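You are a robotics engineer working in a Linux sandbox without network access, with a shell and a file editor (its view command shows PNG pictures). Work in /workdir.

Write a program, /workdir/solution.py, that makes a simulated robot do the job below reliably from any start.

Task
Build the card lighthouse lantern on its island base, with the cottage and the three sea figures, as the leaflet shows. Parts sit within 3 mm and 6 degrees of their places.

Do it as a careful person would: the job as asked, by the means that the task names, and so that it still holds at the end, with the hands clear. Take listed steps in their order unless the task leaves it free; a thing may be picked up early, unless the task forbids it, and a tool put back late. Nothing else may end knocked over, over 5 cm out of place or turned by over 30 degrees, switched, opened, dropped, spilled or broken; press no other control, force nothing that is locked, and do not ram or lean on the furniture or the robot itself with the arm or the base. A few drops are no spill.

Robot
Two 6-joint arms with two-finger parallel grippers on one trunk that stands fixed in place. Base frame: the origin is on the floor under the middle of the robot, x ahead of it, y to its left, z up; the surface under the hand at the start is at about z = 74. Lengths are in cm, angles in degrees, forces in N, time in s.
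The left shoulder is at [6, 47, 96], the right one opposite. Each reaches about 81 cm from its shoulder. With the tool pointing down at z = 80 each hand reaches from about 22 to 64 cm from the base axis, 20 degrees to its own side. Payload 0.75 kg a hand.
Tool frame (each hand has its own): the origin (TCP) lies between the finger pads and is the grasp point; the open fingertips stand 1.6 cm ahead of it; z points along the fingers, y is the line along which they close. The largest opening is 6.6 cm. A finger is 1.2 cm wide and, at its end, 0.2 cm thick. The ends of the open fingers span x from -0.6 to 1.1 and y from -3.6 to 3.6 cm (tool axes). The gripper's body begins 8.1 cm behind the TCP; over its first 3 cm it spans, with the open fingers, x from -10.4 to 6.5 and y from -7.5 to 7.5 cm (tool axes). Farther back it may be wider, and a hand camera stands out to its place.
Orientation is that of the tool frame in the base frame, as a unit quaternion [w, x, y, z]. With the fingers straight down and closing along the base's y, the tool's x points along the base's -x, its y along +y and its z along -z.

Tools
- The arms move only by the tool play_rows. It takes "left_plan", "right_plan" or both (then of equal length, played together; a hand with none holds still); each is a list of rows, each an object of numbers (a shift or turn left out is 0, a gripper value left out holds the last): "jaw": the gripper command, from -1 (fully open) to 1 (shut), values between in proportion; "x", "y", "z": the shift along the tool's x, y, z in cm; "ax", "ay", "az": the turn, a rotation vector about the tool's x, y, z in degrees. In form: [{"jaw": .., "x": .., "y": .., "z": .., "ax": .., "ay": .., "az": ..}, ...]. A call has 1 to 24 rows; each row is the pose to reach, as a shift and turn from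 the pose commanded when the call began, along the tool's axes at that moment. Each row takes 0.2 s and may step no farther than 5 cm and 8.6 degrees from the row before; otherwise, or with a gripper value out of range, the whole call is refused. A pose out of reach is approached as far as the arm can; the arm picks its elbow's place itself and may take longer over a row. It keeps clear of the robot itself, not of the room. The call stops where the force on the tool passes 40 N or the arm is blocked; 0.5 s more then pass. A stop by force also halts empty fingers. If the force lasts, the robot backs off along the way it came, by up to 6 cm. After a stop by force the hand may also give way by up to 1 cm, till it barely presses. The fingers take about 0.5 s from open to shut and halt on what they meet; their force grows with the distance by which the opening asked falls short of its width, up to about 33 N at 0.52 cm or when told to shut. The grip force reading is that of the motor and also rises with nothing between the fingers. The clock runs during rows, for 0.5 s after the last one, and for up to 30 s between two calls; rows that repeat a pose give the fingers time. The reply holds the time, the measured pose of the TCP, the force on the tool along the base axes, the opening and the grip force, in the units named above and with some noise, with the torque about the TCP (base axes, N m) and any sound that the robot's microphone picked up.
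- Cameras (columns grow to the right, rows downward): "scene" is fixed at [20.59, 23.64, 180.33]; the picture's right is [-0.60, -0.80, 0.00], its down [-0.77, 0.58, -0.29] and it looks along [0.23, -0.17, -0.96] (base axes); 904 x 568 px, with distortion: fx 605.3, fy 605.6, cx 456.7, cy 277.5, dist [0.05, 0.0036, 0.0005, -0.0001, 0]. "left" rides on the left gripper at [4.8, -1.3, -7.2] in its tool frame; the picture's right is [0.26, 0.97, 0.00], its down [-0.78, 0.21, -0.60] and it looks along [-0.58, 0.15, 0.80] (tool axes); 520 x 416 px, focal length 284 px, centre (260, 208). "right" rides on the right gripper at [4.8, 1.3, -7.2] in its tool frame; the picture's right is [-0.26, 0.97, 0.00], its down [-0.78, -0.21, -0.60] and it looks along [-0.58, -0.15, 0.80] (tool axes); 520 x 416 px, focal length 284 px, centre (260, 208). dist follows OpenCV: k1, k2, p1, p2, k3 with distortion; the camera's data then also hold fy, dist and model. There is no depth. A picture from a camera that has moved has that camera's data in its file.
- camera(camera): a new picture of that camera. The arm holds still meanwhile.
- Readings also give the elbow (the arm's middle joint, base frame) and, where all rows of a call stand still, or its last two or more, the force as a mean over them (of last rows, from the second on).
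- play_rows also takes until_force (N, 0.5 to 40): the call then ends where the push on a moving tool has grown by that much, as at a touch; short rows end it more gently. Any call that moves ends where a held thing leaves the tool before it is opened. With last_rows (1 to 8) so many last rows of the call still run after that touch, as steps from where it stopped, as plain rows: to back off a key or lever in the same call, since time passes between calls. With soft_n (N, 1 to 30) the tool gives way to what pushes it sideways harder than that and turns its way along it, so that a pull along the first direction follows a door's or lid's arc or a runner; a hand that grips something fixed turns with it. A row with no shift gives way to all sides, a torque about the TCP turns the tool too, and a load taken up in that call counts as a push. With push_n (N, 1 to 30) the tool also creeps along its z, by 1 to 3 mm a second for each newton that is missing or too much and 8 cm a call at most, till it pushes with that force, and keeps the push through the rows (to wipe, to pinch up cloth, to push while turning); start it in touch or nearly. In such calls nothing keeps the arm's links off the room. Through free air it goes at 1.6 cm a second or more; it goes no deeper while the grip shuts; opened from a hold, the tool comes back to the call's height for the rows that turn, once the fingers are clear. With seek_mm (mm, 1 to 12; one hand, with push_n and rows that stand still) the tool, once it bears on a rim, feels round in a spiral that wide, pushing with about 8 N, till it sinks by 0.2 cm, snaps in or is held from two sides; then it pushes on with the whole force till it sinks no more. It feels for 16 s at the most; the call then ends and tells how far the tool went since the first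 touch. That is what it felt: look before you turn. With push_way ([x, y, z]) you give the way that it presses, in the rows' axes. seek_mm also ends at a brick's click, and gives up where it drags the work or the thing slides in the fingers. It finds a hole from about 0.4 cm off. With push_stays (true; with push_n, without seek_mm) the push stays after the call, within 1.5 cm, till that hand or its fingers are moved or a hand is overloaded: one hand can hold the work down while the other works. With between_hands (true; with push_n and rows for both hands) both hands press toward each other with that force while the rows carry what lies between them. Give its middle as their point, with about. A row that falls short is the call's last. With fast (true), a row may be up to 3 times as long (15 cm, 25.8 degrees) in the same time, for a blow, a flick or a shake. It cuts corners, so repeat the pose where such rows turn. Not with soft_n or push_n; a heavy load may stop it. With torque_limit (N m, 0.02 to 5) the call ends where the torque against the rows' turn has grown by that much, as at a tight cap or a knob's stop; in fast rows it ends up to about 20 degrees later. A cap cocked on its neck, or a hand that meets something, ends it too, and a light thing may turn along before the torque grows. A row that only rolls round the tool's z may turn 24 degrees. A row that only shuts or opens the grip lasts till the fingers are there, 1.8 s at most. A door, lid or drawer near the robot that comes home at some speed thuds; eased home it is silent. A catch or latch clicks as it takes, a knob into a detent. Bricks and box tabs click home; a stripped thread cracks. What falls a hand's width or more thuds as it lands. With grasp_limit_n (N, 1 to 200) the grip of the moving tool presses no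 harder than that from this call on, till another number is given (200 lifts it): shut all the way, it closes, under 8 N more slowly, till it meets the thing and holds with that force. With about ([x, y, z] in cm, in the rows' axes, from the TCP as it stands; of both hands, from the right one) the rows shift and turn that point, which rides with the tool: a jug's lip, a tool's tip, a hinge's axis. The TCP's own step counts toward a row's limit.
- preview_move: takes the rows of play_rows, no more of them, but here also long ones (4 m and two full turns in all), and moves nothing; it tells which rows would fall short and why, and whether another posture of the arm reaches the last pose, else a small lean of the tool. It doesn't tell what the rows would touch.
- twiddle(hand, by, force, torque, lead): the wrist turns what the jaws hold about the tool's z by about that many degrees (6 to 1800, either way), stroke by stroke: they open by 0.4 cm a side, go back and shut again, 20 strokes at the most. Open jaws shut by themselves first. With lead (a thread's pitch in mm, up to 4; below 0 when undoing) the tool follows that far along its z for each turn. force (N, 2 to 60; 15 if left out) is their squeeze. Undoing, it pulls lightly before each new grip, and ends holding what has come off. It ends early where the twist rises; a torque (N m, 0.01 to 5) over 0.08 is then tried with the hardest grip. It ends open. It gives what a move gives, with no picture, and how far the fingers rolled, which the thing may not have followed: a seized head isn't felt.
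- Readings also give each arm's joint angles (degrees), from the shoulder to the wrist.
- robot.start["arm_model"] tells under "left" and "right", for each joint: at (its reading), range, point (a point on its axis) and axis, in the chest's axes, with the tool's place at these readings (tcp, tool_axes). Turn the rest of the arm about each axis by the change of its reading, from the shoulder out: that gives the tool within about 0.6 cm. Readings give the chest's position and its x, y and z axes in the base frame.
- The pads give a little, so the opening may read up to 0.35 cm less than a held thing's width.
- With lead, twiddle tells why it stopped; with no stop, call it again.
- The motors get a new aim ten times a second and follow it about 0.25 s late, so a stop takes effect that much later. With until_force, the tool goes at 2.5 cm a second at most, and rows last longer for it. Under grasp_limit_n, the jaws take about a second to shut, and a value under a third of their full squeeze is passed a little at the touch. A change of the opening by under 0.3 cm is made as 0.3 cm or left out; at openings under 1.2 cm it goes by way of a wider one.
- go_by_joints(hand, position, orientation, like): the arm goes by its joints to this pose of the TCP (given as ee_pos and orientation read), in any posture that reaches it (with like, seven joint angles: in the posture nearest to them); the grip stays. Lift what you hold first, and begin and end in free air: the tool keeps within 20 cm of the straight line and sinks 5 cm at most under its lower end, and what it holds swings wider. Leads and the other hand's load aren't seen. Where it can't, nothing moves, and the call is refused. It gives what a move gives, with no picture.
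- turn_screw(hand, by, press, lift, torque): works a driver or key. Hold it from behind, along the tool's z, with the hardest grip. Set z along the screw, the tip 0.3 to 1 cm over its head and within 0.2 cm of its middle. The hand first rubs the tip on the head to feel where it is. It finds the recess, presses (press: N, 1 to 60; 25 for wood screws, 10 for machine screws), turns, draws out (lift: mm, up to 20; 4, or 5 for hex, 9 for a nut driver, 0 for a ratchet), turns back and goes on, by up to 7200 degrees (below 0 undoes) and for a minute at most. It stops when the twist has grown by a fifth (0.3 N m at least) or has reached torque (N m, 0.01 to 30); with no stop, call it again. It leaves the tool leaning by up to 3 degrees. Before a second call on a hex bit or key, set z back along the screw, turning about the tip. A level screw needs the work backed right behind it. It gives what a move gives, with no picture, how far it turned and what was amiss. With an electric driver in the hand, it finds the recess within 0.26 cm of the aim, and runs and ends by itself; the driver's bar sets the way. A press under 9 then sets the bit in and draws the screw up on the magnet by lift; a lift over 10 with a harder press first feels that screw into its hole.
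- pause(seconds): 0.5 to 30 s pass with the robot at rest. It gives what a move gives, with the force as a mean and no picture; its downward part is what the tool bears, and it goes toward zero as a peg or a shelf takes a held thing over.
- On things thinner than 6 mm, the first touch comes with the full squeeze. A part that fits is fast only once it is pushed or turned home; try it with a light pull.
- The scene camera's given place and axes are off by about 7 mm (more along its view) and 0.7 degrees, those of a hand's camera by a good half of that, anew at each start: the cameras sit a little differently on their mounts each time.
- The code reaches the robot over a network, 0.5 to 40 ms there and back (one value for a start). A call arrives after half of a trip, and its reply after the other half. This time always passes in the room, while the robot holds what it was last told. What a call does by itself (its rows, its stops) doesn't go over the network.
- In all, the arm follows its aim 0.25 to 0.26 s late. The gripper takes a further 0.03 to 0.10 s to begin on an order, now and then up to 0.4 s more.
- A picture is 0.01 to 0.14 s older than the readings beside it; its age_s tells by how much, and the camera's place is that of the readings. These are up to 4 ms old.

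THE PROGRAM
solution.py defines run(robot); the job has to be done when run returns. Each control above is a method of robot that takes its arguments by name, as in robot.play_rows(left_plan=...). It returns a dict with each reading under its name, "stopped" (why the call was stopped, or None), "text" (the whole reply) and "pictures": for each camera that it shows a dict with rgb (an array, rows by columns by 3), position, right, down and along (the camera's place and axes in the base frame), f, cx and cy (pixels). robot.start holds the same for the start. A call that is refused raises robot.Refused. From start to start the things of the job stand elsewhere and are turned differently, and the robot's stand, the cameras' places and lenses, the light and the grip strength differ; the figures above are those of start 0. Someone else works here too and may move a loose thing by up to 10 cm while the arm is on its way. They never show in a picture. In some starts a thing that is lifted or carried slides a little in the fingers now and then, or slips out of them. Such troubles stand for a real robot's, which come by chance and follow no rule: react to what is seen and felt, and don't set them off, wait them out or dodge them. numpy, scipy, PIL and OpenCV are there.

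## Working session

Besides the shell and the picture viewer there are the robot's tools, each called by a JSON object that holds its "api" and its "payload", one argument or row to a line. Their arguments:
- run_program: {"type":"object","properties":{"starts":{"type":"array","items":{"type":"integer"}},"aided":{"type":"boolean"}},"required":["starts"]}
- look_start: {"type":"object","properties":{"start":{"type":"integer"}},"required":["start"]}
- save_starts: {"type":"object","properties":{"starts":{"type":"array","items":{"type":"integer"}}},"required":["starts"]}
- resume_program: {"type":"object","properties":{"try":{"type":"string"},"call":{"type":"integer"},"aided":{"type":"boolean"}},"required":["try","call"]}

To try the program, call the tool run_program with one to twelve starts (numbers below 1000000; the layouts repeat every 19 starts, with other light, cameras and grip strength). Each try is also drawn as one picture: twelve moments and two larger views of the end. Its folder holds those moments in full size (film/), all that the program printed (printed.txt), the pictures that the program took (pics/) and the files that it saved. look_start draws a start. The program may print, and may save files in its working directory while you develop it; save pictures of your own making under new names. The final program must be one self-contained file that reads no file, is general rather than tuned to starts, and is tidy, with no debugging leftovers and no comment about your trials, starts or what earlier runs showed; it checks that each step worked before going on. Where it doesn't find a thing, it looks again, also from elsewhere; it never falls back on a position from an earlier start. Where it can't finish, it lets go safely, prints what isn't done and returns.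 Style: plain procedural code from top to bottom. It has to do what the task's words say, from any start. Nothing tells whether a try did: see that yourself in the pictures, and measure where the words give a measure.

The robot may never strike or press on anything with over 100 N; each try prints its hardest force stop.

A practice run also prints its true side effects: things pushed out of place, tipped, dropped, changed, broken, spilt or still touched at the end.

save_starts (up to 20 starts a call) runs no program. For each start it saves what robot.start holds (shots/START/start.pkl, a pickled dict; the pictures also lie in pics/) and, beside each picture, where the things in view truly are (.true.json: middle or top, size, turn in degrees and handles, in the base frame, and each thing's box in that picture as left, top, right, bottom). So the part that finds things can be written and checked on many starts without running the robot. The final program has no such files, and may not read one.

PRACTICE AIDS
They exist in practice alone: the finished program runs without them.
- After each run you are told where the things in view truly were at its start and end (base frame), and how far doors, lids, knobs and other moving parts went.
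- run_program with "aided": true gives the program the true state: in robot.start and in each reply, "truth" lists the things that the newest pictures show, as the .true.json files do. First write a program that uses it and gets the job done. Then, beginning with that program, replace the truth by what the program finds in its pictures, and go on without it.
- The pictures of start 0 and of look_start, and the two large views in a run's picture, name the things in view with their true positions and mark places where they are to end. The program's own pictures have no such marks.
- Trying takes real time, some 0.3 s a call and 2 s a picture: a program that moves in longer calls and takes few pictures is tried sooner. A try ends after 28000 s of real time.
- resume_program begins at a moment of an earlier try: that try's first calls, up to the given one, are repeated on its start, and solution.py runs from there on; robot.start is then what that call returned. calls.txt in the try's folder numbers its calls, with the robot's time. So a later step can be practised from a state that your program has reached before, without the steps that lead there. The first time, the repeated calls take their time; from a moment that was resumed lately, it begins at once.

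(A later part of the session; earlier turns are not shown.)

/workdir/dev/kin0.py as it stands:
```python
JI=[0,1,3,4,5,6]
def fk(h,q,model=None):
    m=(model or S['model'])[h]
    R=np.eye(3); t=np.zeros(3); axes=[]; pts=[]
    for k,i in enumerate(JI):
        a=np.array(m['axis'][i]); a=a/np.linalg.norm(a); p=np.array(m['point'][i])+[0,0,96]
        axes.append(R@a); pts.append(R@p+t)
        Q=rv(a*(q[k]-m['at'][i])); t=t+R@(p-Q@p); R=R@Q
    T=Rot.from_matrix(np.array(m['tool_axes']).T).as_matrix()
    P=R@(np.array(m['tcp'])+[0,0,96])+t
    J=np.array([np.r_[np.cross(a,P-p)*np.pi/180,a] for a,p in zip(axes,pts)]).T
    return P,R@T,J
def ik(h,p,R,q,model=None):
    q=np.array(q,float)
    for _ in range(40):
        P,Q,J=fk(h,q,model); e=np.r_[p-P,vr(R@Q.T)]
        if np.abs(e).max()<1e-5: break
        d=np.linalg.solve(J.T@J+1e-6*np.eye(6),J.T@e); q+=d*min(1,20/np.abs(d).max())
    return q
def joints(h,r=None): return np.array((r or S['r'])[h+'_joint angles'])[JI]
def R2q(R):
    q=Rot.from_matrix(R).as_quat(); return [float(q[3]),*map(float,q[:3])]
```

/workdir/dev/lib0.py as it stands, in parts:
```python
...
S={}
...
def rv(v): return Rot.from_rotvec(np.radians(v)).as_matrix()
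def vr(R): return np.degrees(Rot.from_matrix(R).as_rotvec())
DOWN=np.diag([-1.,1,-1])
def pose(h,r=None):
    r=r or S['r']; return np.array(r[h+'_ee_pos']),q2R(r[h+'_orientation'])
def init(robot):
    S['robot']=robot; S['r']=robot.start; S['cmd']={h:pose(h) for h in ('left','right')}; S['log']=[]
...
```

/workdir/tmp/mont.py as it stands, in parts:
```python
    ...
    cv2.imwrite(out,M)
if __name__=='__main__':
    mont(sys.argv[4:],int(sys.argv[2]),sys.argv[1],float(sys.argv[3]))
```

{"api": "run_program", "payload": {
  "starts": [0]
}}

```text
start 0: the program ran to its end; ended at 65 s after 69 calls; force stops 0; side effects: none; picture: runs/003_start0/film.png
truly, at the start (base frame, cm): widest tower drum middle [59.7, 20.5, 76.5], turned 91.0 degrees; wide tower drum middle [41.6, 32.8, 76.5], turned -122.0 degrees; medium tower drum middle [66.2, 30.6, 76.1], turned 91.0 degrees; narrow tower drum middle [33.2, 15.8, 76.5], turned 128.0 degrees; narrowest tower drum middle [63.6, 42.6, 75.6], turned 69.0 degrees; tower gallery middle [30.5, 30.7, 75.5], turned 175.0 degrees; battery tea light middle [59.0, 35.7, 76.4], turned -156.0 degrees; lantern glazing middle [35.8, 42.7, 76.0], turned -170.0 degrees; lantern dome middle [46.8, 21.0, 76.8], turned -16.0 degrees; cottage gable middle [60.5, -16.0, 78.5], turned -90.0 degrees; cottage gable middle [60.5, -25.5, 78.5], turned -90.0 degrees; cottage wall middle [53.0, -15.4, 76.9], turned -90.0 degrees; cottage wall middle [53.0, -25.4, 76.9], turned -90.0 degrees; cottage roof middle [39.2, -4.4, 77.4], turned 32.0 degrees; whale figure middle [45.0, -16.2, 77.2], turned -90.0 degrees; seahorse figure middle [45.0, -25.5, 78.1], turned -90.0 degrees
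truly, at the end (base frame, cm): widest tower drum middle [59.7, 20.5, 76.5], turned 91.0 degrees; wide tower drum middle [41.6, 32.8, 76.5], turned -122.0 degrees; medium tower drum middle [66.2, 30.6, 76.1], turned 91.0 degrees; narrow tower drum middle [33.2, 15.8, 76.5], turned 128.0 degrees; narrowest tower drum middle [63.6, 42.6, 75.6], turned 69.0 degrees; tower gallery middle [30.5, 30.7, 75.5], turned 175.0 degrees; battery tea light middle [59.0, 35.7, 76.4], turned -156.0 degrees; lantern glazing middle [35.8, 42.7, 76.0], turned -170.0 degrees; lantern dome middle [46.8, 21.0, 76.8], turned -16.0 degrees; cottage gable middle [60.5, -16.0, 78.5], turned -90.0 degrees; cottage gable middle [60.5, -25.5, 78.5], turned -90.0 degrees; cottage wall middle [53.0, -15.4, 76.9], turned -90.0 degrees; cottage wall middle [53.0, -25.4, 76.9], turned -90.0 degrees; cottage roof middle [39.2, -4.4, 77.4], turned 32.0 degrees; whale figure middle [45.0, -16.2, 77.2], turned -90.0 degrees; boat figure middle [37.0, -17.1, 78.1], turned -90.0 degrees
0.7 ] c-m [-0.05 -0.84 -0.17 -0.28 -0.4   0.12] F [-1.9, -1.5, 1.0] [-0.13, 0.05, -0.07] 
j4  -2.5 t 55.1 pos [50.02 -9.46 89.15] qm [ 47.45  35.53  74.94 -27.08  50.73  60.44] c-m [-0.05 -0.84 -0.2  -0.46 -0.59  0.38] F [-4.8, -4.5, 0.5] [-0.17, 0.05, -0.08] 
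j4  -2.7 t 55.8 pos [50.27 -9.28 89.3 ] qm [ 47.46  35.55  74.9  -27.75  49.94  61.34] c-m [-0.06 -0.87 -0.16  0.2  -0.   -0.52] F [1.3, 2.4, 1.6] [-0.1, 0.12, -0.1] 
j4   0.0 t 56.7 pos [ 49.79 -10.18  88.95] qm [ 47.47  35.48  75.22 -27.75  52.54  61.26] c-m [-0.07 -0.8  -0.48  0.2   0.09 -0.45] F [-4.4, -4.8, -0.4] [0.11, -0.05, 0.06] 
j5   1.0 t 57.4 pos [ 49.79 -10.17  88.94] qm [ 47.46  35.58  75.03 -27.58  52.75  61.81] c-m [-0.06 -0.89 -0.29  0.04 -0.11  0.  ] F [0.6, 1.2, 0.8] [-0.12, 0.1, -0.07] 
j5   2.0 t 58.2 pos [ 49.78 -10.19  88.93] qm [ 47.45  35.55  75.1  -27.59  52.72  62.77] c-m [-0.05 -0.86 -0.36  0.05 -0.09  0.04] F [-2.1, -3.8, 0.1] [0.1, -0.08, 0.06] 
j5   2.2 t 58.9 pos [ 49.78 -10.19  88.93] qm [ 47.46  35.56  75.07 -27.61  52.76  62.89] c-m [-0.06 -0.87 -0.33  0.06 -0.13  0.12] F [-2.9, -4.3, 0.8] [0.13, -0.02, 0.05] 
j5   2.4 t 59.7 pos [ 49.78 -10.19  88.93] qm [ 47.46  35.57  75.06 -27.6   52.77  63.36] c-m [-0.06 -0.88 -0.32  0.06 -0.14 -0.15] F [-0.3, -0.5, 1.4] [-0.08, 0.02, 0.02] 
j5   1.5 t 60.4 pos [ 49.8  -10.16  88.93] qm [ 47.45  35.59  75.03 -27.55  52.69  62.5 ] c-m [-0.05 -0.9  -0.28  0.   -0.06 -0.19] F [1.4, 2.7, 0.9] [-0.11, 0.11, -0.09] 
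j5   0.5 t 61.2 pos [ 49.78 -10.1   88.92] qm [ 47.45  35.54  75.14 -27.44  52.44  61.57] c-m [-0.05 -0.85 -0.4  -0.11  0.2  -0.26] F [-0.4, 0.7, 0.9] [0.04, 0.06, -0.03] 
j5  -0.5 t 61.9 pos [ 49.77 -10.12  88.91] qm [ 47.46  35.61  74.99 -27.4   52.69  60.3 ] c-m [-0.06 -0.92 -0.25 -0.15 -0.06  0.01] F [-1.6, -1.7, 0.5] [0.1, -0.14, 0.07] 
j5  -1.5 t 62.6 pos [ 49.77 -10.13  88.9 ] qm [ 47.42  35.54  75.13 -27.34  52.51  59.82] c-m [-0.02 -0.86 -0.39 -0.2   0.13 -0.51] F [-1.4, -1.1, 1.2] [0.02, 0.04, -0.03] 
j5  -2.5 t 63.4 pos [ 49.75 -10.15  88.89] qm [ 47.46  35.57  75.1  -27.46  52.66  58.71] c-m [-0.06 -0.88 -0.36 -0.08 -0.03 -0.4 ] F [-1.0, -0.9, -0.1] [0.07, -0.11, 0.07] 
j5  -2.7 t 64.1 pos [ 49.76 -10.15  88.89] qm [ 47.46  35.6   75.06 -27.47  52.7   58.35] c-m [-0.06 -0.91 -0.32 -0.07 -0.06 -0.23] F [0.0, -0.5, 0.4] [0.03, 0.05, -0.02] 
j5   0.0 t 64.9 pos [ 49.75 -10.16  88.89] qm [ 47.45  35.64  74.94 -27.35  52.89  60.34] c-m [-0.05 -0.95 -0.2  -0.19 -0.25  0.47] F [-1.3, -2.4, -0.8] [0.05, -0.08, 0.06]
```

```bash
cd /workdir && d=$(ls -d runs/* | tail -1); head -3 $d/printed.txt; grep -E "^(gbj|pause)" $d/printed.txt; python3 - $d <<'E'
import pickle,sys,numpy as np
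np.set_printoptions(precision=2,suppress=True,linewidth=160)
L=pickle.load(open(sys.argv[1]+'/log.pkl','rb'))
q0=L[0][1]
for tag,qm,qc,r in L: print(tag,qm-q0,qc-qm,r['right_ft_force'])
E
```

```text
[ 33.15 -12.39 103.73] [ 33.17 -12.43 103.7 ]
t: 1.6
left_ee_pos: [33.26, 12.09, 103.44]
gbj t 1.6 pos [49.79 -9.91 89.65] qm [ 47.5   35.02  74.63 -26.96  52.89  60.48] c-m [-0.1  -0.33  0.11 -0.59 -0.25  0.33] F [0.7, 1.2, 1.8] [-0.09, 0.11, -0.05] 
pause t 4.1 pos [49.8  -9.99 89.48] qm [ 47.48  35.13  74.77 -27.16  52.82  60.51] c-m [-0.08 -0.44 -0.03 -0.38 -0.18  0.3 ] F [-0.2, 0.1, 2.4] [-0.09, 0.12, -0.08] 
pause t 14.6 pos [ 49.79 -10.07  89.24] qm [ 47.45  35.33  74.86 -27.23  52.81  60.58] c-m [-0.05 -0.64 -0.12 -0.31 -0.18  0.24] F [-0.5, -0.3, 1.5] [-0.02, 0.1, -0.06] 
gbj [0. 0. 0. 0. 0. 0.] [-0.1  -0.33  0.11 -0.59 -0.25  0.33] [0.7, 1.2, 1.8]
pause [-0.02  0.12  0.14 -0.2  -0.07  0.03] [-0.08 -0.44 -0.03 -0.38 -0.18  0.3 ] [-0.2, 0.1, 2.4]
pause [-0.05  0.31  0.23 -0.28 -0.07  0.1 ] [-0.05 -0.64 -0.12 -0.31 -0.18  0.24] [-0.5, -0.3, 1.5]
j0   1.0 [ 0.73  0.34  0.25 -0.55 -0.24  0.35] [ 0.17 -0.67 -0.14 -0.03 -0.01 -0.02] [2.5, 2.1, 2.7]
j0   2.0 [ 1.71  0.33  0.27 -0.58 -0.2   0.51] [ 0.2  -0.66 -0.15 -0.   -0.05 -0.17] [1.8, 0.7, 1.1]
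j0   2.2 [ 1.93  0.31  0.36 -0.64 -0.22  0.54] [ 0.18 -0.64 -0.25  0.05 -0.03 -0.2 ] [0.9, 1.5, 1.4]
j0   2.4 [ 2.1   0.36  0.33 -0.54 -0.17  0.41] [ 0.2  -0.69 -0.22 -0.05 -0.08 -0.08] [2.8, 2.9, 1.0]
j0   1.5 [ 1.59  0.29  0.51 -0.33 -0.34  0.21] [-0.18 -0.62 -0.4  -0.26  0.09  0.12] [-1.9, -1.9, 0.4]
j0   0.5 [ 0.55  0.35  0.37 -0.35 -0.19  0.2 ] [-0.15 -0.68 -0.25 -0.23 -0.06  0.13] [0.4, -0.2, 1.2]
j0  -0.5 [-0.49  0.33  0.46 -0.44 -0.19  0.28] [-0.1  -0.66 -0.35 -0.15 -0.06  0.05] [1.1, 1.9, 1.6]
j0  -1.5 [-1.36  0.32  0.52 -0.45 -0.26  0.16] [-0.24 -0.65 -0.41 -0.14  0.01  0.17] [-1.3, -1.3, 0.0]
j0  -2.5 [-2.51  0.28  0.62 -0.36 -0.26 -0.07] [-0.09 -0.61 -0.51 -0.22  0.01  0.41] [-1.3, -1.8, 0.1]
j0  -2.7 [-2.65  0.25  0.67 -0.35 -0.32 -0.09] [-0.14 -0.58 -0.56 -0.24  0.07  0.43] [-1.7, -0.9, 1.7]
j0   0.0 [-0.41  0.34  0.52 -0.35 -0.2   0.21] [ 0.32 -0.67 -0.41 -0.24 -0.06  0.12] [2.6, 2.1, 1.0]
j1   1.0 [-0.17  0.68  0.78 -0.81 -0.35  0.73] [ 0.07 -0.01 -0.67  0.23  0.1  -0.4 ] [-1.0, -0.4, 2.1]
j1   2.0 [-0.17  1.76  0.84 -0.72 -0.36  0.55] [ 0.07 -0.09 -0.73  0.14  0.11 -0.22] [-1.5, -2.1, 1.6]
j1   2.2 [-0.15  1.84  0.98 -0.83 -0.49  0.94] [ 0.06  0.03 -0.87  0.25  0.24 -0.6 ] [-0.6, -0.7, 3.7]
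j1   2.4 [-0.2   1.92  1.03 -0.62 -0.77  0.39] [ 0.11  0.15 -0.92  0.03  0.52 -0.06] [-0.4, -0.8, 2.2]
j1   1.5 [-0.13  2.06  0.78 -0.47 -0.08  0.21] [ 0.03 -0.89 -0.67 -0.12 -0.17  0.12] [-2.8, -3.4, 0.7]
j1   0.5 [-0.21  1.95  0.89 -0.14 -0.33  0.13] [ 0.11 -1.78 -0.78 -0.45  0.08  0.2 ] [-0.4, -0.1, -1.5]
j1  -0.5 [-0.18  1.87  0.7  -0.27  0.01  0.34] [ 0.08 -2.7  -0.59 -0.31 -0.26 -0.01] [3.7, 3.3, -2.0]
j1  -1.5 [-0.17  0.59  0.81 -0.31 -0.47  0.49] [ 0.07 -2.42 -0.7  -0.27  0.22 -0.15] [6.4, 8.4, -1.3]
j1  -2.5 [-0.17 -0.35  0.71 -0.3  -0.31  0.37] [ 0.07 -2.48 -0.6  -0.28  0.06 -0.03] [7.8, 7.1, -1.3]
j1  -2.7 [-0.17 -0.45  0.8  -0.38 -0.17  0.48] [ 0.08 -2.58 -0.69 -0.21 -0.08 -0.15] [1.7, 0.7, -3.7]
j1   0.0 [-0.11 -0.29  0.9  -0.56 -0.5   0.41] [ 0.01 -0.04 -0.79 -0.03  0.25 -0.08] [-0.9, -1.2, 1.9]
j2   1.0 [-0.09 -0.12  1.35 -0.54 -0.43  0.52] [-0.01 -0.21 -0.23 -0.05  0.18 -0.19] [1.4, 0.9, 1.6]
j2   2.0 [-0.12 -0.13  2.18 -0.43 -0.3   0.33] [ 0.02 -0.2  -0.07 -0.16  0.05  0.  ] [2.3, 0.7, 2.5]
j2   2.2 [-0.1  -0.12  2.43 -0.5  -0.27  0.44] [ 0.   -0.21 -0.12 -0.08  0.02 -0.1 ] [1.7, 0.2, 2.4]
j2   2.4 [-0.09 -0.02  2.43 -0.49 -0.19  0.44] [-0.01 -0.31  0.08 -0.1  -0.06 -0.11] [1.1, 1.8, 3.1]
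j2   1.5 [-0.1  -0.04  2.36 -0.26 -0.16  0.29] [ 0.   -0.29 -0.75 -0.32 -0.09  0.05] [-6.9, -7.9, -0.1]
j2   0.5 [-0.13  0.06  1.54 -0.21  0.03  0.17] [ 0.03 -0.39 -0.92 -0.37 -0.28  0.17] [-5.7, -6.3, -0.8]
j2  -0.5 [-0.08  0.08  0.52 -0.56 -0.03  0.56] [-0.01 -0.4  -0.91 -0.03 -0.22 -0.22] [-6.7, -7.3, 0.3]
j2  -1.5 [-0.07  0.2  -0.78 -0.59  0.    0.58] [-0.02 -0.53 -0.61  0.01 -0.25 -0.25] [-5.8, -7.3, 0.4]
j2  -2.5 [-0.07  0.25 -2.04 -0.34  0.05  0.45] [-0.03 -0.58 -0.35 -0.25 -0.3  -0.12] [-4.6, -4.0, 1.0]
j2  -2.7 [-0.08  0.18 -1.94 -0.5  -0.49  0.42] [-0.02 -0.51 -0.65 -0.08  0.24 -0.09] [-2.1, -4.2, -0.6]
j2   0.0 [-0.05  0.38 -0.6  -0.45 -0.25  0.43] [-0.05 -0.71  0.72 -0.14  0.   -0.1 ] [1.0, 1.7, 2.1]
j3   1.0 [-0.02  0.38 -0.06  0.22 -0.24  0.58] [-0.08 -0.71  0.17  0.2  -0.01 -0.25] [0.8, -0.1, 2.2]
j3   2.0 [-0.09  0.4  -0.04  1.09 -0.33  0.45] [-0.01 -0.73  0.15  0.33  0.08 -0.12] [0.2, 0.8, 1.6]
j3   2.2 [-0.06  0.39  0.09  1.66 -0.35  0.45] [-0.04 -0.72  0.02 -0.04  0.1  -0.12] [2.7, 3.1, 1.3]
j3   2.4 [-0.07  0.39  0.12  1.79 -0.34  0.26] [-0.02 -0.72 -0.01  0.02  0.09  0.07] [1.9, 1.5, -0.4]
j3   1.5 [-0.02  0.46  0.07  1.57 -0.04  0.36] [-0.08 -0.79  0.05 -0.65 -0.21 -0.03] [-1.5, -1.6, 1.1]
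j3   0.5 [-0.03  0.48  0.23  0.25 -0.3   0.52] [-0.07 -0.81 -0.11 -0.33  0.05 -0.19] [2.5, 3.6, 1.2]
j3  -0.5 [-0.05  0.38  0.48 -0.9  -0.36  0.42] [-0.05 -0.71 -0.36 -0.18  0.11 -0.09] [-3.4, -2.3, -0.3]
j3  -1.5 [-0.07  0.44  0.35 -1.59 -0.25  0.24] [-0.03 -0.77 -0.23 -0.49 -0.    0.09] [-0.1, 0.4, 0.9]
j3  -2.5 [-0.04  0.44  0.51 -3.04 -0.35  0.59] [-0.05 -0.77 -0.39 -0.05  0.1  -0.26] [3.6, 3.6, 2.1]
j3  -2.7 [-0.03  0.48  0.47 -3.11 -0.26  0.62] [-0.07 -0.81 -0.36 -0.17  0.01 -0.29] [2.8, 2.3, 1.6]
j3   0.0 [-0.03  0.4   0.63 -0.85 -0.45  0.46] [-0.06 -0.73 -0.52  0.26  0.2  -0.13] [2.7, 3.3, 1.5]
j4   1.0 [-0.05  0.47  0.5  -0.45  0.32  0.29] [-0.04 -0.8  -0.39 -0.14  0.42  0.04] [0.3, -0.3, 0.8]
j4   2.0 [-0.07  0.45  0.47 -0.49  1.39  0.63] [-0.03 -0.78 -0.36 -0.1   0.36 -0.3 ] [-0.5, -0.6, 0.8]
j4   2.2 [-0.03  0.45  0.59 -0.34  1.73  0.42] [-0.06 -0.78 -0.48 -0.25  0.22 -0.09] [-3.6, -3.6, -0.1]
j4   2.4 [-0.04  0.41  0.67 -0.33  1.67  0.31] [-0.06 -0.74 -0.56 -0.25  0.48  0.02] [-4.9, -4.9, -1.0]
j4   1.5 [-0.02  0.44  0.49 -0.54  1.73  0.51] [-0.08 -0.77 -0.38 -0.05 -0.48 -0.18] [-5.0, -6.0, 0.1]
j4   0.5 [-0.03  0.58  0.24 -0.63  0.27  0.5 ] [-0.06 -0.91 -0.13  0.04 -0.02 -0.17] [-2.3, -2.2, 0.7]
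j4  -0.5 [ 0.    0.49  0.41 -0.5  -0.53  0.44] [-0.1  -0.82 -0.3  -0.09 -0.22 -0.1 ] [-2.1, -1.7, 0.5]
j4  -1.5 [-0.05  0.51  0.29 -0.31 -1.35  0.22] [-0.05 -0.84 -0.17 -0.28 -0.4   0.12] [-1.9, -1.5, 1.0]
j4  -2.5 [-0.05  0.51  0.31 -0.13 -2.16 -0.04] [-0.05 -0.84 -0.2  -0.46 -0.59  0.38] [-4.8, -4.5, 0.5]
j4  -2.7 [-0.03  0.54  0.27 -0.79 -2.95  0.85] [-0.06 -0.87 -0.16  0.2  -0.   -0.52] [1.3, 2.4, 1.6]
j4   0.0 [-0.02  0.47  0.59 -0.79 -0.34  0.78] [-0.07 -0.8  -0.48  0.2   0.09 -0.45] [-4.4, -4.8, -0.4]
j5   1.0 [-0.03  0.56  0.4  -0.63 -0.14  1.33] [-0.06 -0.89 -0.29  0.04 -0.11  0.  ] [0.6, 1.2, 0.8]
j5   2.0 [-0.04  0.53  0.47 -0.63 -0.16  2.29] [-0.05 -0.86 -0.36  0.05 -0.09  0.04] [-2.1, -3.8, 0.1]
j5   2.2 [-0.03  0.55  0.44 -0.65 -0.12  2.41] [-0.06 -0.87 -0.33  0.06 -0.13  0.12] [-2.9, -4.3, 0.8]
j5   2.4 [-0.03  0.55  0.43 -0.65 -0.12  2.88] [-0.06 -0.88 -0.32  0.06 -0.14 -0.15] [-0.3, -0.5, 1.4]
j5   1.5 [-0.05  0.57  0.4  -0.59 -0.19  2.02] [-0.05 -0.9  -0.28  0.   -0.06 -0.19] [1.4, 2.7, 0.9]
j5   0.5 [-0.05  0.52  0.51 -0.48 -0.45  1.09] [-0.05 -0.85 -0.4  -0.11  0.2  -0.26] [-0.4, 0.7, 0.9]
j5  -0.5 [-0.04  0.59  0.36 -0.44 -0.19 -0.18] [-0.06 -0.92 -0.25 -0.15 -0.06  0.01] [-1.6, -1.7, 0.5]
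j5  -1.5 [-0.08  0.53  0.5  -0.38 -0.38 -0.66] [-0.02 -0.86 -0.39 -0.2   0.13 -0.51] [-1.4, -1.1, 1.2]
j5  -2.5 [-0.03  0.56  0.47 -0.5  -0.23 -1.77] [-0.06 -0.88 -0.36 -0.08 -0.03 -0.4 ] [-1.0, -0.9, -0.1]
j5  -2.7 [-0.03  0.58  0.43 -0.52 -0.19 -2.13] [-0.06 -0.91 -0.32 -0.07 -0.06 -0.23] [0.0, -0.5, 0.4]
j5   0.0 [-0.04  0.63  0.31 -0.39  0.   -0.14] [-0.05 -0.95 -0.2  -0.19 -0.25  0.47] [-1.3, -2.4, -0.8]
```

```bash
cd /workdir && cat >> dev/kin0.py <<'E'
SH={'left':np.array([6,47,96.]),'right':np.array([6,-47,96.])}
def aim(az,lean,flip=False):
    R=rv([0,0,az])@rv([0,-lean,0])@DOWN
    return R@rv([0,0,180]) if flip else R
def wd(h,p,R): return np.linalg.norm(np.array(p)-20*R[:,2]-SH[h])
LOG=open('log.txt','w')
def say(*a): print(*a,file=LOG,flush=True)
def jgo(h,p,R,jaw=None,hold=1,**kw):
    p=np.array(p,float)
    if wd(h,p,R)>60.2: say('REACH',h,p,wd(h,p,R)); return None
    while True:
        p0,R0=S['cmd'][h]
        d=R0.T@(p-p0); w=vr(R0.T@R)
        n=max(1,int(np.ceil(max(np.linalg.norm(d)/kw.get('step',3),np.linalg.norm(w)/7))))
        m=min(n,24-hold)
        rows=[dict(zip(('x','y','z','ax','ay','az'),map(float,np.r_[d,w]*(k+1)/n))) for k in range(m)]
        rows+= [dict(rows[-1]) for _ in range(hold)]
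        if jaw is not None:
            for r in rows: r['jaw']=jaw
        r=S['robot'].play_rows(**{h+'_plan':rows},**{k:v for k,v in kw.items() if k!='step'}); S['r']=r
        S['cmd'][h]=(p0+R0@d*m/n,R0@rv(w*m/n))
        if m==n or r['stopped']: break
    pm,Rm=pose(h)
    say(h,'t',r['t'],'tgt',p,'err',pm-p,'rot',vr(Rm@R.T),'F',r[h+'_ft_force'],'stop',r['stopped'],'J',joints(h),'op',r[h+'_opening'],r[h+'_gripper_force'])
    return r
def snap(c,name):
    r=S['robot'].camera(camera=c)
    pickle.dump({'r':{k:v for k,v in S['r'].items() if k!='pictures'},'pic':r['pictures'][c],'cam':c,'truth':r.get('truth'),'model':S['model']},open(name+'.pkl','wb'))
    return r
E
cat dev/lib0.py dev/kin0.py > solution.py; cat >> solution.py <<'E'
def run(robot):
    init(robot); S['model']=robot.start['arm_model']
    k=0
    jgo('left',[30,30,100],DOWN)
    h='right'
    V=[([45,-5,92],20,15),([50,-4,88],30,25),([50,0,84],30,35),([46,2,82],45,30),([52,-4,82],0,35),([48,-4,80],0,30),([46,-3,80],90,30),([44,4,81],90,40),
       ([48,-12,90],30,10),([52,-16,86],0,15),([56,-20,86],0,25),([56,-22,86],60,25),([56,-20,86],90,30),([48,-18,86],-30,20),([40,-20,88],0,0),([40,-22,84],0,15),([33,-20,85],0,10),([32,-20,83],20,20),([30,-12,86],40,10),([35,-8,86],45,10),([36,-12,86],90,15)]
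    for p,az,le in V:
        if jgo(h,p,aim(az,le)): snap(h,f'v{k:02d}')
        k+=1
    jgo(h,[30,-30,100],DOWN)
    h='left'
    V=[([35,25,95],-30,0),([45,15,92],-30,15),([52,10,86],-30,25),([54,8,82],-40,35),([50,5,81],-80,35),([56,20,84],-30,15),([58,22,81],-30,30),([60,32,83],-15,20),([62,40,82],-5,25),([44,22,83],-30,15),([38,32,83],-15,10),([34,41,82],-10,15),([30,31,80],-30,10),([28,28,82],0,0),([32,16,82],-40,10),([40,10,86],-60,10)]
    for p,az,le in V:
        if jgo(h,p,aim(az,le)): snap(h,f'v{k:02d}')
        k+=1
    for j in range(3):
        S['r']=robot.pause(seconds=0.5); snap(h,f'v{k:02d}'); k+=1
    for jaw in (0,0.9,1):
        jgo(h,[40,10,86],aim(-60,10),jaw=jaw,hold=4); snap(h,f'v{k:02d}'); k+=1
    snap('scene','scene')
E
```

```text
(no output)
```

{"api": "run_program", "payload": {
  "starts": [0],
  "aided": true
}}

```text
start 0: the program ran to its end; ended at 82 s after 89 calls; force stops 0; side effects: none; picture: runs/004_start0/film.png
truly, at the start (base frame, cm): widest tower drum middle [59.7, 20.5, 76.5], turned 91.0 degrees; wide tower drum middle [41.6, 32.8, 76.5], turned -122.0 degrees; medium tower drum middle [66.2, 30.6, 76.1], turned 91.0 degrees; narrow tower drum middle [33.2, 15.8, 76.5], turned 128.0 degrees; narrowest tower drum middle [63.6, 42.6, 75.6], turned 69.0 degrees; tower gallery middle [30.5, 30.7, 75.5], turned 175.0 degrees; battery tea light middle [59.0, 35.7, 76.4], turned -156.0 degrees; lantern glazing middle [35.8, 42.7, 76.0], turned -170.0 degrees; lantern dome middle [46.8, 21.0, 76.8], turned -16.0 degrees; cottage gable middle [60.5, -16.0, 78.5], turned -90.0 degrees; cottage gable middle [60.5, -25.5, 78.5], turned -90.0 degrees; cottage wall middle [53.0, -15.4,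 76.9], turned -90.0 degrees; cottage wall middle [53.0, -25.4, 76.9], turned -90.0 degrees; cottage roof middle [39.2, -4.4, 77.4], turned 32.0 degrees; whale figure middle [45.0, -16.2, 77.2], turned -90.0 degrees; seahorse figure middle [45.0, -25.5, 78.1], turned -90.0 degrees
truly, at the end (base frame, cm): widest tower drum middle [59.7, 20.5, 76.5], turned 91.0 degrees; wide tower drum middle [41.6, 32.8, 76.5], turned -122.0 degrees; medium tower drum middle [66.2, 30.6, 76.1], turned 91.0 degrees; narrow tower drum middle [33.2, 15.8, 76.5], turned 128.0 degrees; narrowest tower drum middle [63.6, 42.6, 75.6], turned 69.0 degrees; tower gallery middle [30.5, 30.7, 75.5], turned 175.0 degrees; battery tea light middle [59.0, 35.7, 76.4], turned -156.0 degrees; lantern glazing middle [35.8, 42.7, 76.0], turned -170.0 degrees; lantern dome middle [46.8, 21.0, 76.8], turned -16.0 degrees; cottage gable middle [60.5, -16.0, 78.5], turned -90.0 degrees; cottage gable middle [60.5, -25.5, 78.5], turned -90.0 degrees; cottage wall middle [53.0, -15.4, 76.9], turned -90.0 degrees; cottage wall middle [53.0, -25.4, 76.9], turned -90.0 degrees; cottage roof middle [39.0, -4.5, 77.4], turned 33.0 degrees; whale figure middle [45.0, -16.2, 77.2], turned -90.0 degrees; seahorse figure middle [45.0, -25.5, 78.1], turned -90.0 degrees
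```

```bash
cd /workdir && d=$(ls -d runs/* | tail -1); grep -v "stop None" $d/log.txt; tail -3 $d/log.txt; cat > tmp/pk.py <<'E'
import sys,pickle,cv2,numpy as np,os
def sheet(files,cols,out,scale=1.0,rot=True):
    ims=[]
    for f in files:
        d=pickle.load(open(f,'rb')); i=d['pic']['rgb'][:,:,::-1].copy()
        if rot and i.shape[1]==520: i=cv2.rotate(i,cv2.ROTATE_180)
        i=cv2.resize(i,None,fx=scale,fy=scale,interpolation=cv2.INTER_AREA if scale<1 else cv2.INTER_CUBIC)
        cv2.putText(i,os.path.basename(f)[:-4],(3,16),0,0.55,(0,255,255),2); ims.append(i)
    h=max(i.shape[0] for i in ims); w=max(i.shape[1] for i in ims)
    M=np.zeros((-(-len(ims)//cols)*h,cols*w,3),np.uint8)
    for k,i in enumerate(ims): M[(k//cols)*h:(k//cols)*h+i.shape[0],(k%cols)*w:(k%cols)*w+i.shape[1]]=i
    cv2.imwrite(out,M)
if __name__=='__main__': sheet(sys.argv[4:],int(sys.argv[2]),sys.argv[1],float(sys.argv[3]))
E
python3 tmp/pk.py tmp/a.png 5 0.75 $d/v0*.pkl $d/v1*.pkl;  python3 tmp/pk.py tmp/b.png 5 0.75 $d/v2[1-9]*.pkl $d/v3[0-6]*.pkl $d/v4*.pkl
```

```text
left t 78.6 tgt [40. 10. 86.] err [-0.04 -0.02  0.22] rot [-0.08 -0.02  0.12] F [-6.0, 6.2, -0.3] stop None J [ 46.5  29.4  86.9   2.8  53.9 -14.9] op 3.29 0.0
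left t 80.4 tgt [40. 10. 86.] err [ 0.02 -0.02  0.24] rot [-0.03 -0.18  0.04] F [-4.3, 4.6, 0.0] stop None J [ 46.5  29.5  86.8   2.7  53.9 -14.9] op 0.41 0.0
left t 82.0 tgt [40. 10. 86.] err [-0.01 -0.07  0.23] rot [-0.14 -0.12  0.13] F [-2.1, 2.1, 1.4] stop None J [ 46.5  29.5  86.8   2.9  53.9 -15. ] op 0.0 25.6
```

View /workdir/tmp/a.png

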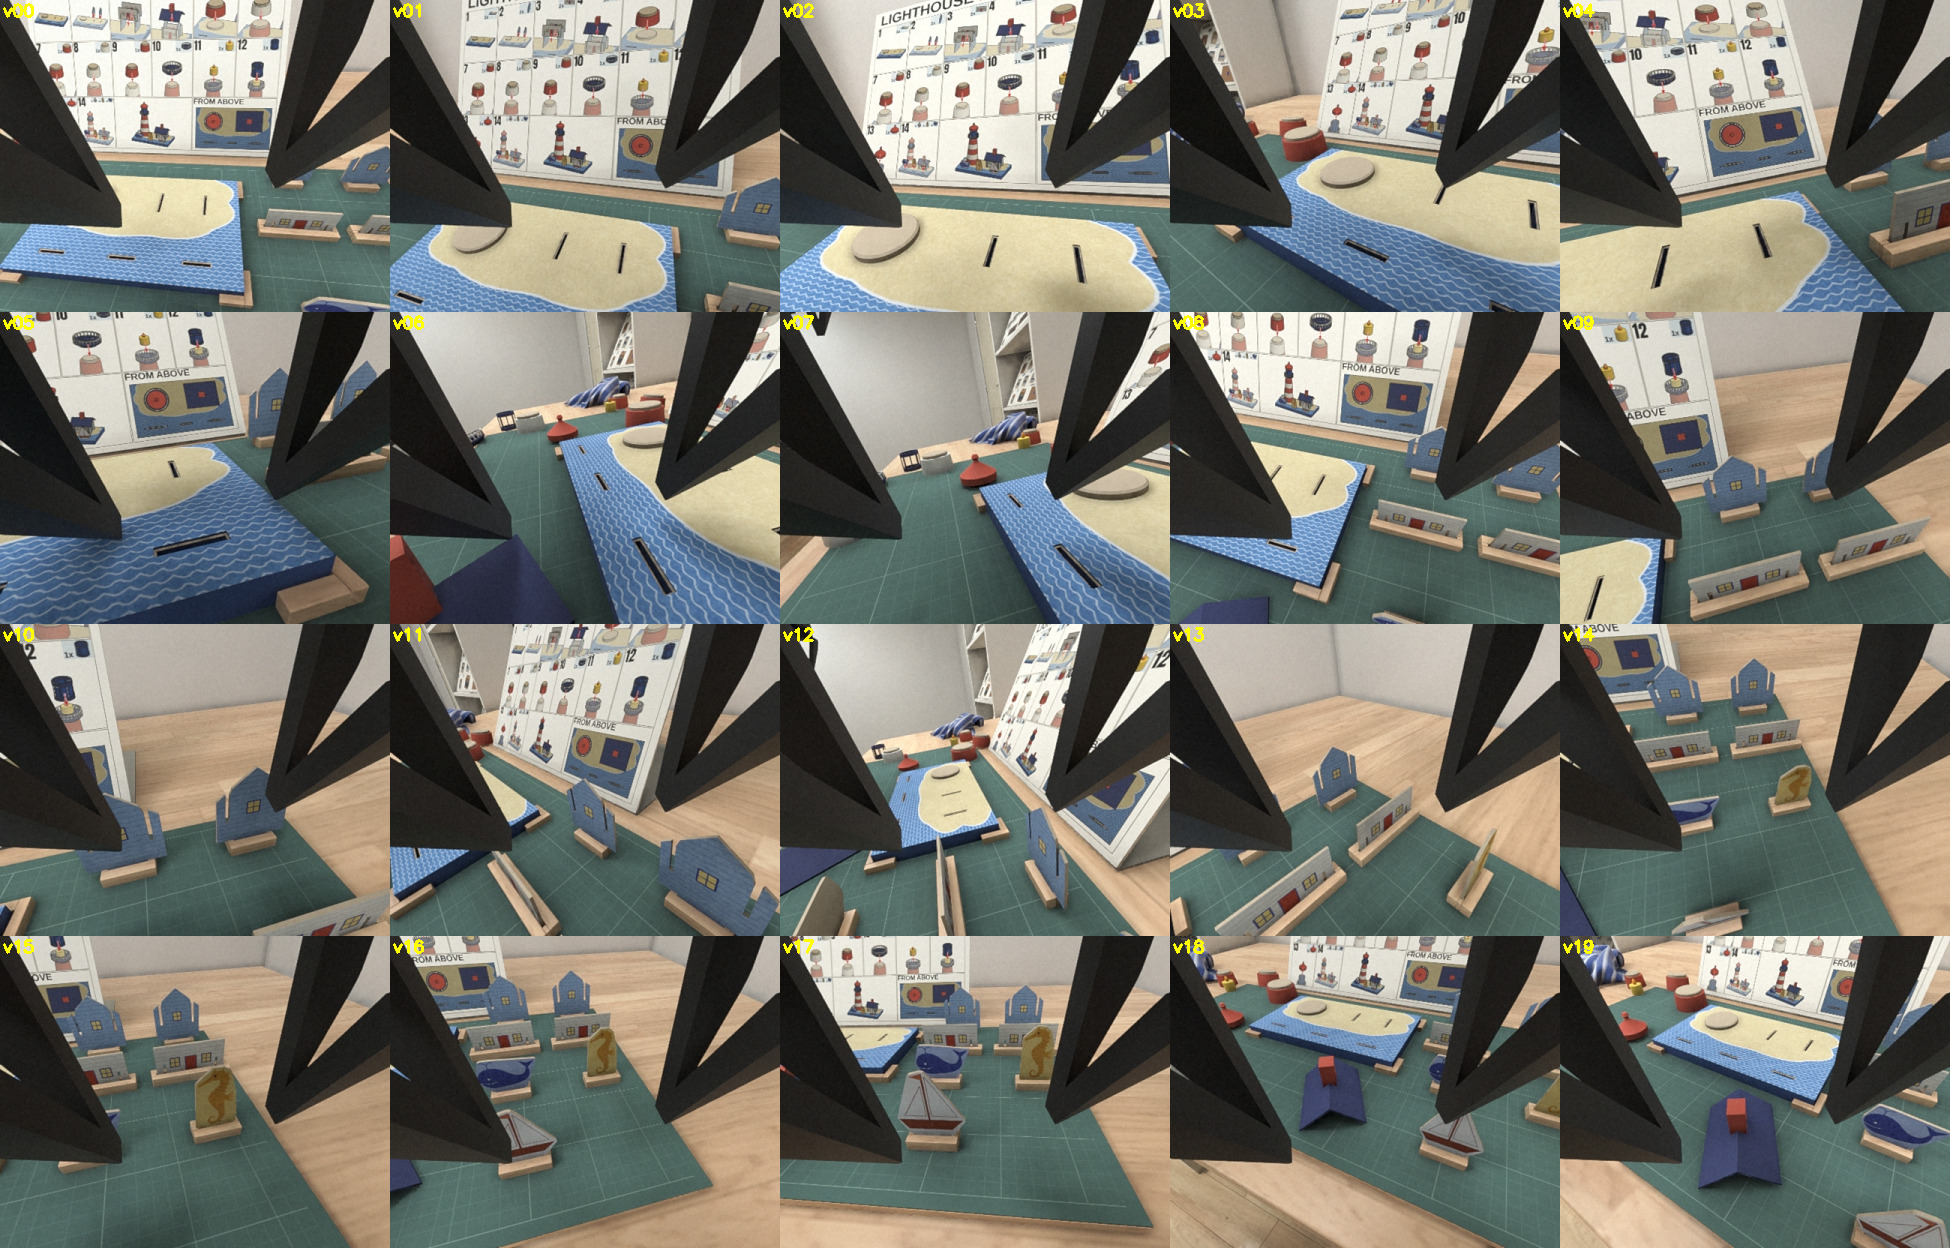

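View /workdir/tmp/b.png

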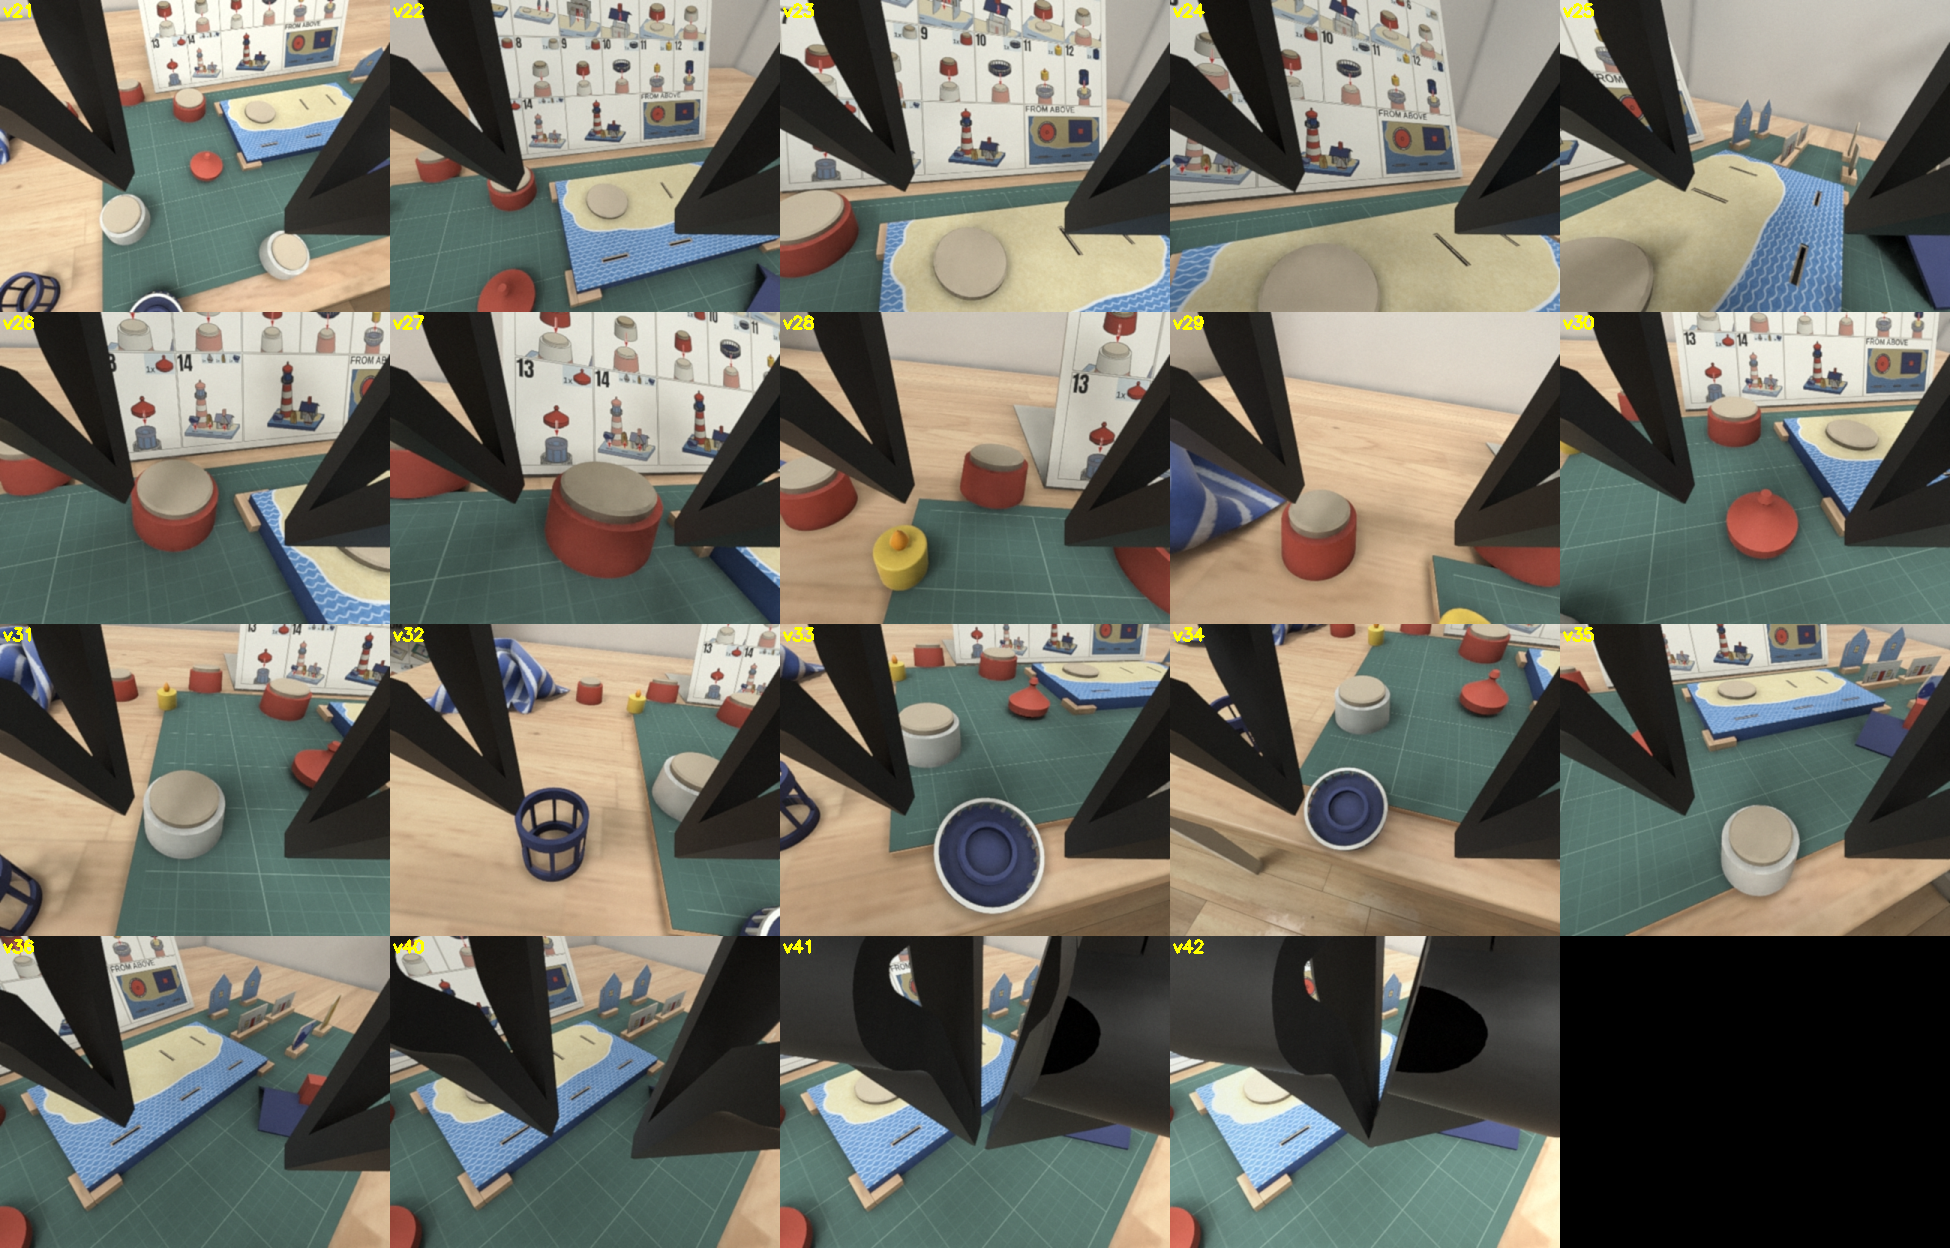

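```bash
cd /workdir && cat > tmp/zoom.py <<'E'
import sys,pickle,cv2,numpy as np
def load(f):
    return pickle.load(open(f,'rb'))
def crop(im,x0,y0,x1,y1,s,grid=20):
    c=cv2.resize(im[y0:y1,x0:x1],None,fx=s,fy=s,interpolation=cv2.INTER_CUBIC)
    if grid:
        for x in range(-(-x0//grid)*grid,x1,grid):
            X=int((x-x0+.5)*s); cv2.line(c,(X,0),(X,6),(0,255,255),1); cv2.putText(c,str(x),(X-12,18),0,.38,(0,255,255),1)
        for y in range(-(-y0//grid)*grid,y1,grid):
            Y=int((y-y0+.5)*s); cv2.line(c,(0,Y),(6,Y),(0,255,255),1); cv2.putText(c,str(y),(8,Y+4),0,.38,(0,255,255),1)
    return c
def pack(ims,W=1800):
    rows=[];cur=[];w=0
    for i in ims:
        if w+i.shape[1]>W and cur: rows.append(cur);cur=[];w=0
        cur.append(i);w+=i.shape[1]
    rows.append(cur)
    H=sum(max(i.shape[0] for i in r) for r in rows); W=max(sum(i.shape[1] for i in r) for r in rows)
    M=np.zeros((H,W,3),np.uint8);y=0
    for r in rows:
        x=0
        for i in r: M[y:y+i.shape[0],x:x+i.shape[1]]=i;x+=i.shape[1]
        y+=max(i.shape[0] for i in r)
    return M
def up(f): 
    i=load(f)['pic']['rgb'][:,:,::-1]
    return np.ascontiguousarray(i[::-1,::-1] if i.shape[1]==520 else i)
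if __name__=='__main__':
    ims=[]
    for a in sys.argv[2:]:
        f,r=a.split(':'); r=r.split(','); ims.append(crop(up(f),*map(int,r[:4]),float(r[4])))
    cv2.imwrite(sys.argv[1],pack(ims))
E
d=runs/004_start0; python3 tmp/zoom.py tmp/a.png $d/v00.pkl:0,220,360,416,3 $d/v05.pkl:195,280,315,340,6 $d/v06.pkl:300,285,400,390,5 $d/v17.pkl:140,50,380,300,3 $d/v10.pkl:270,180,390,320,4
```

```text
(no output)
```

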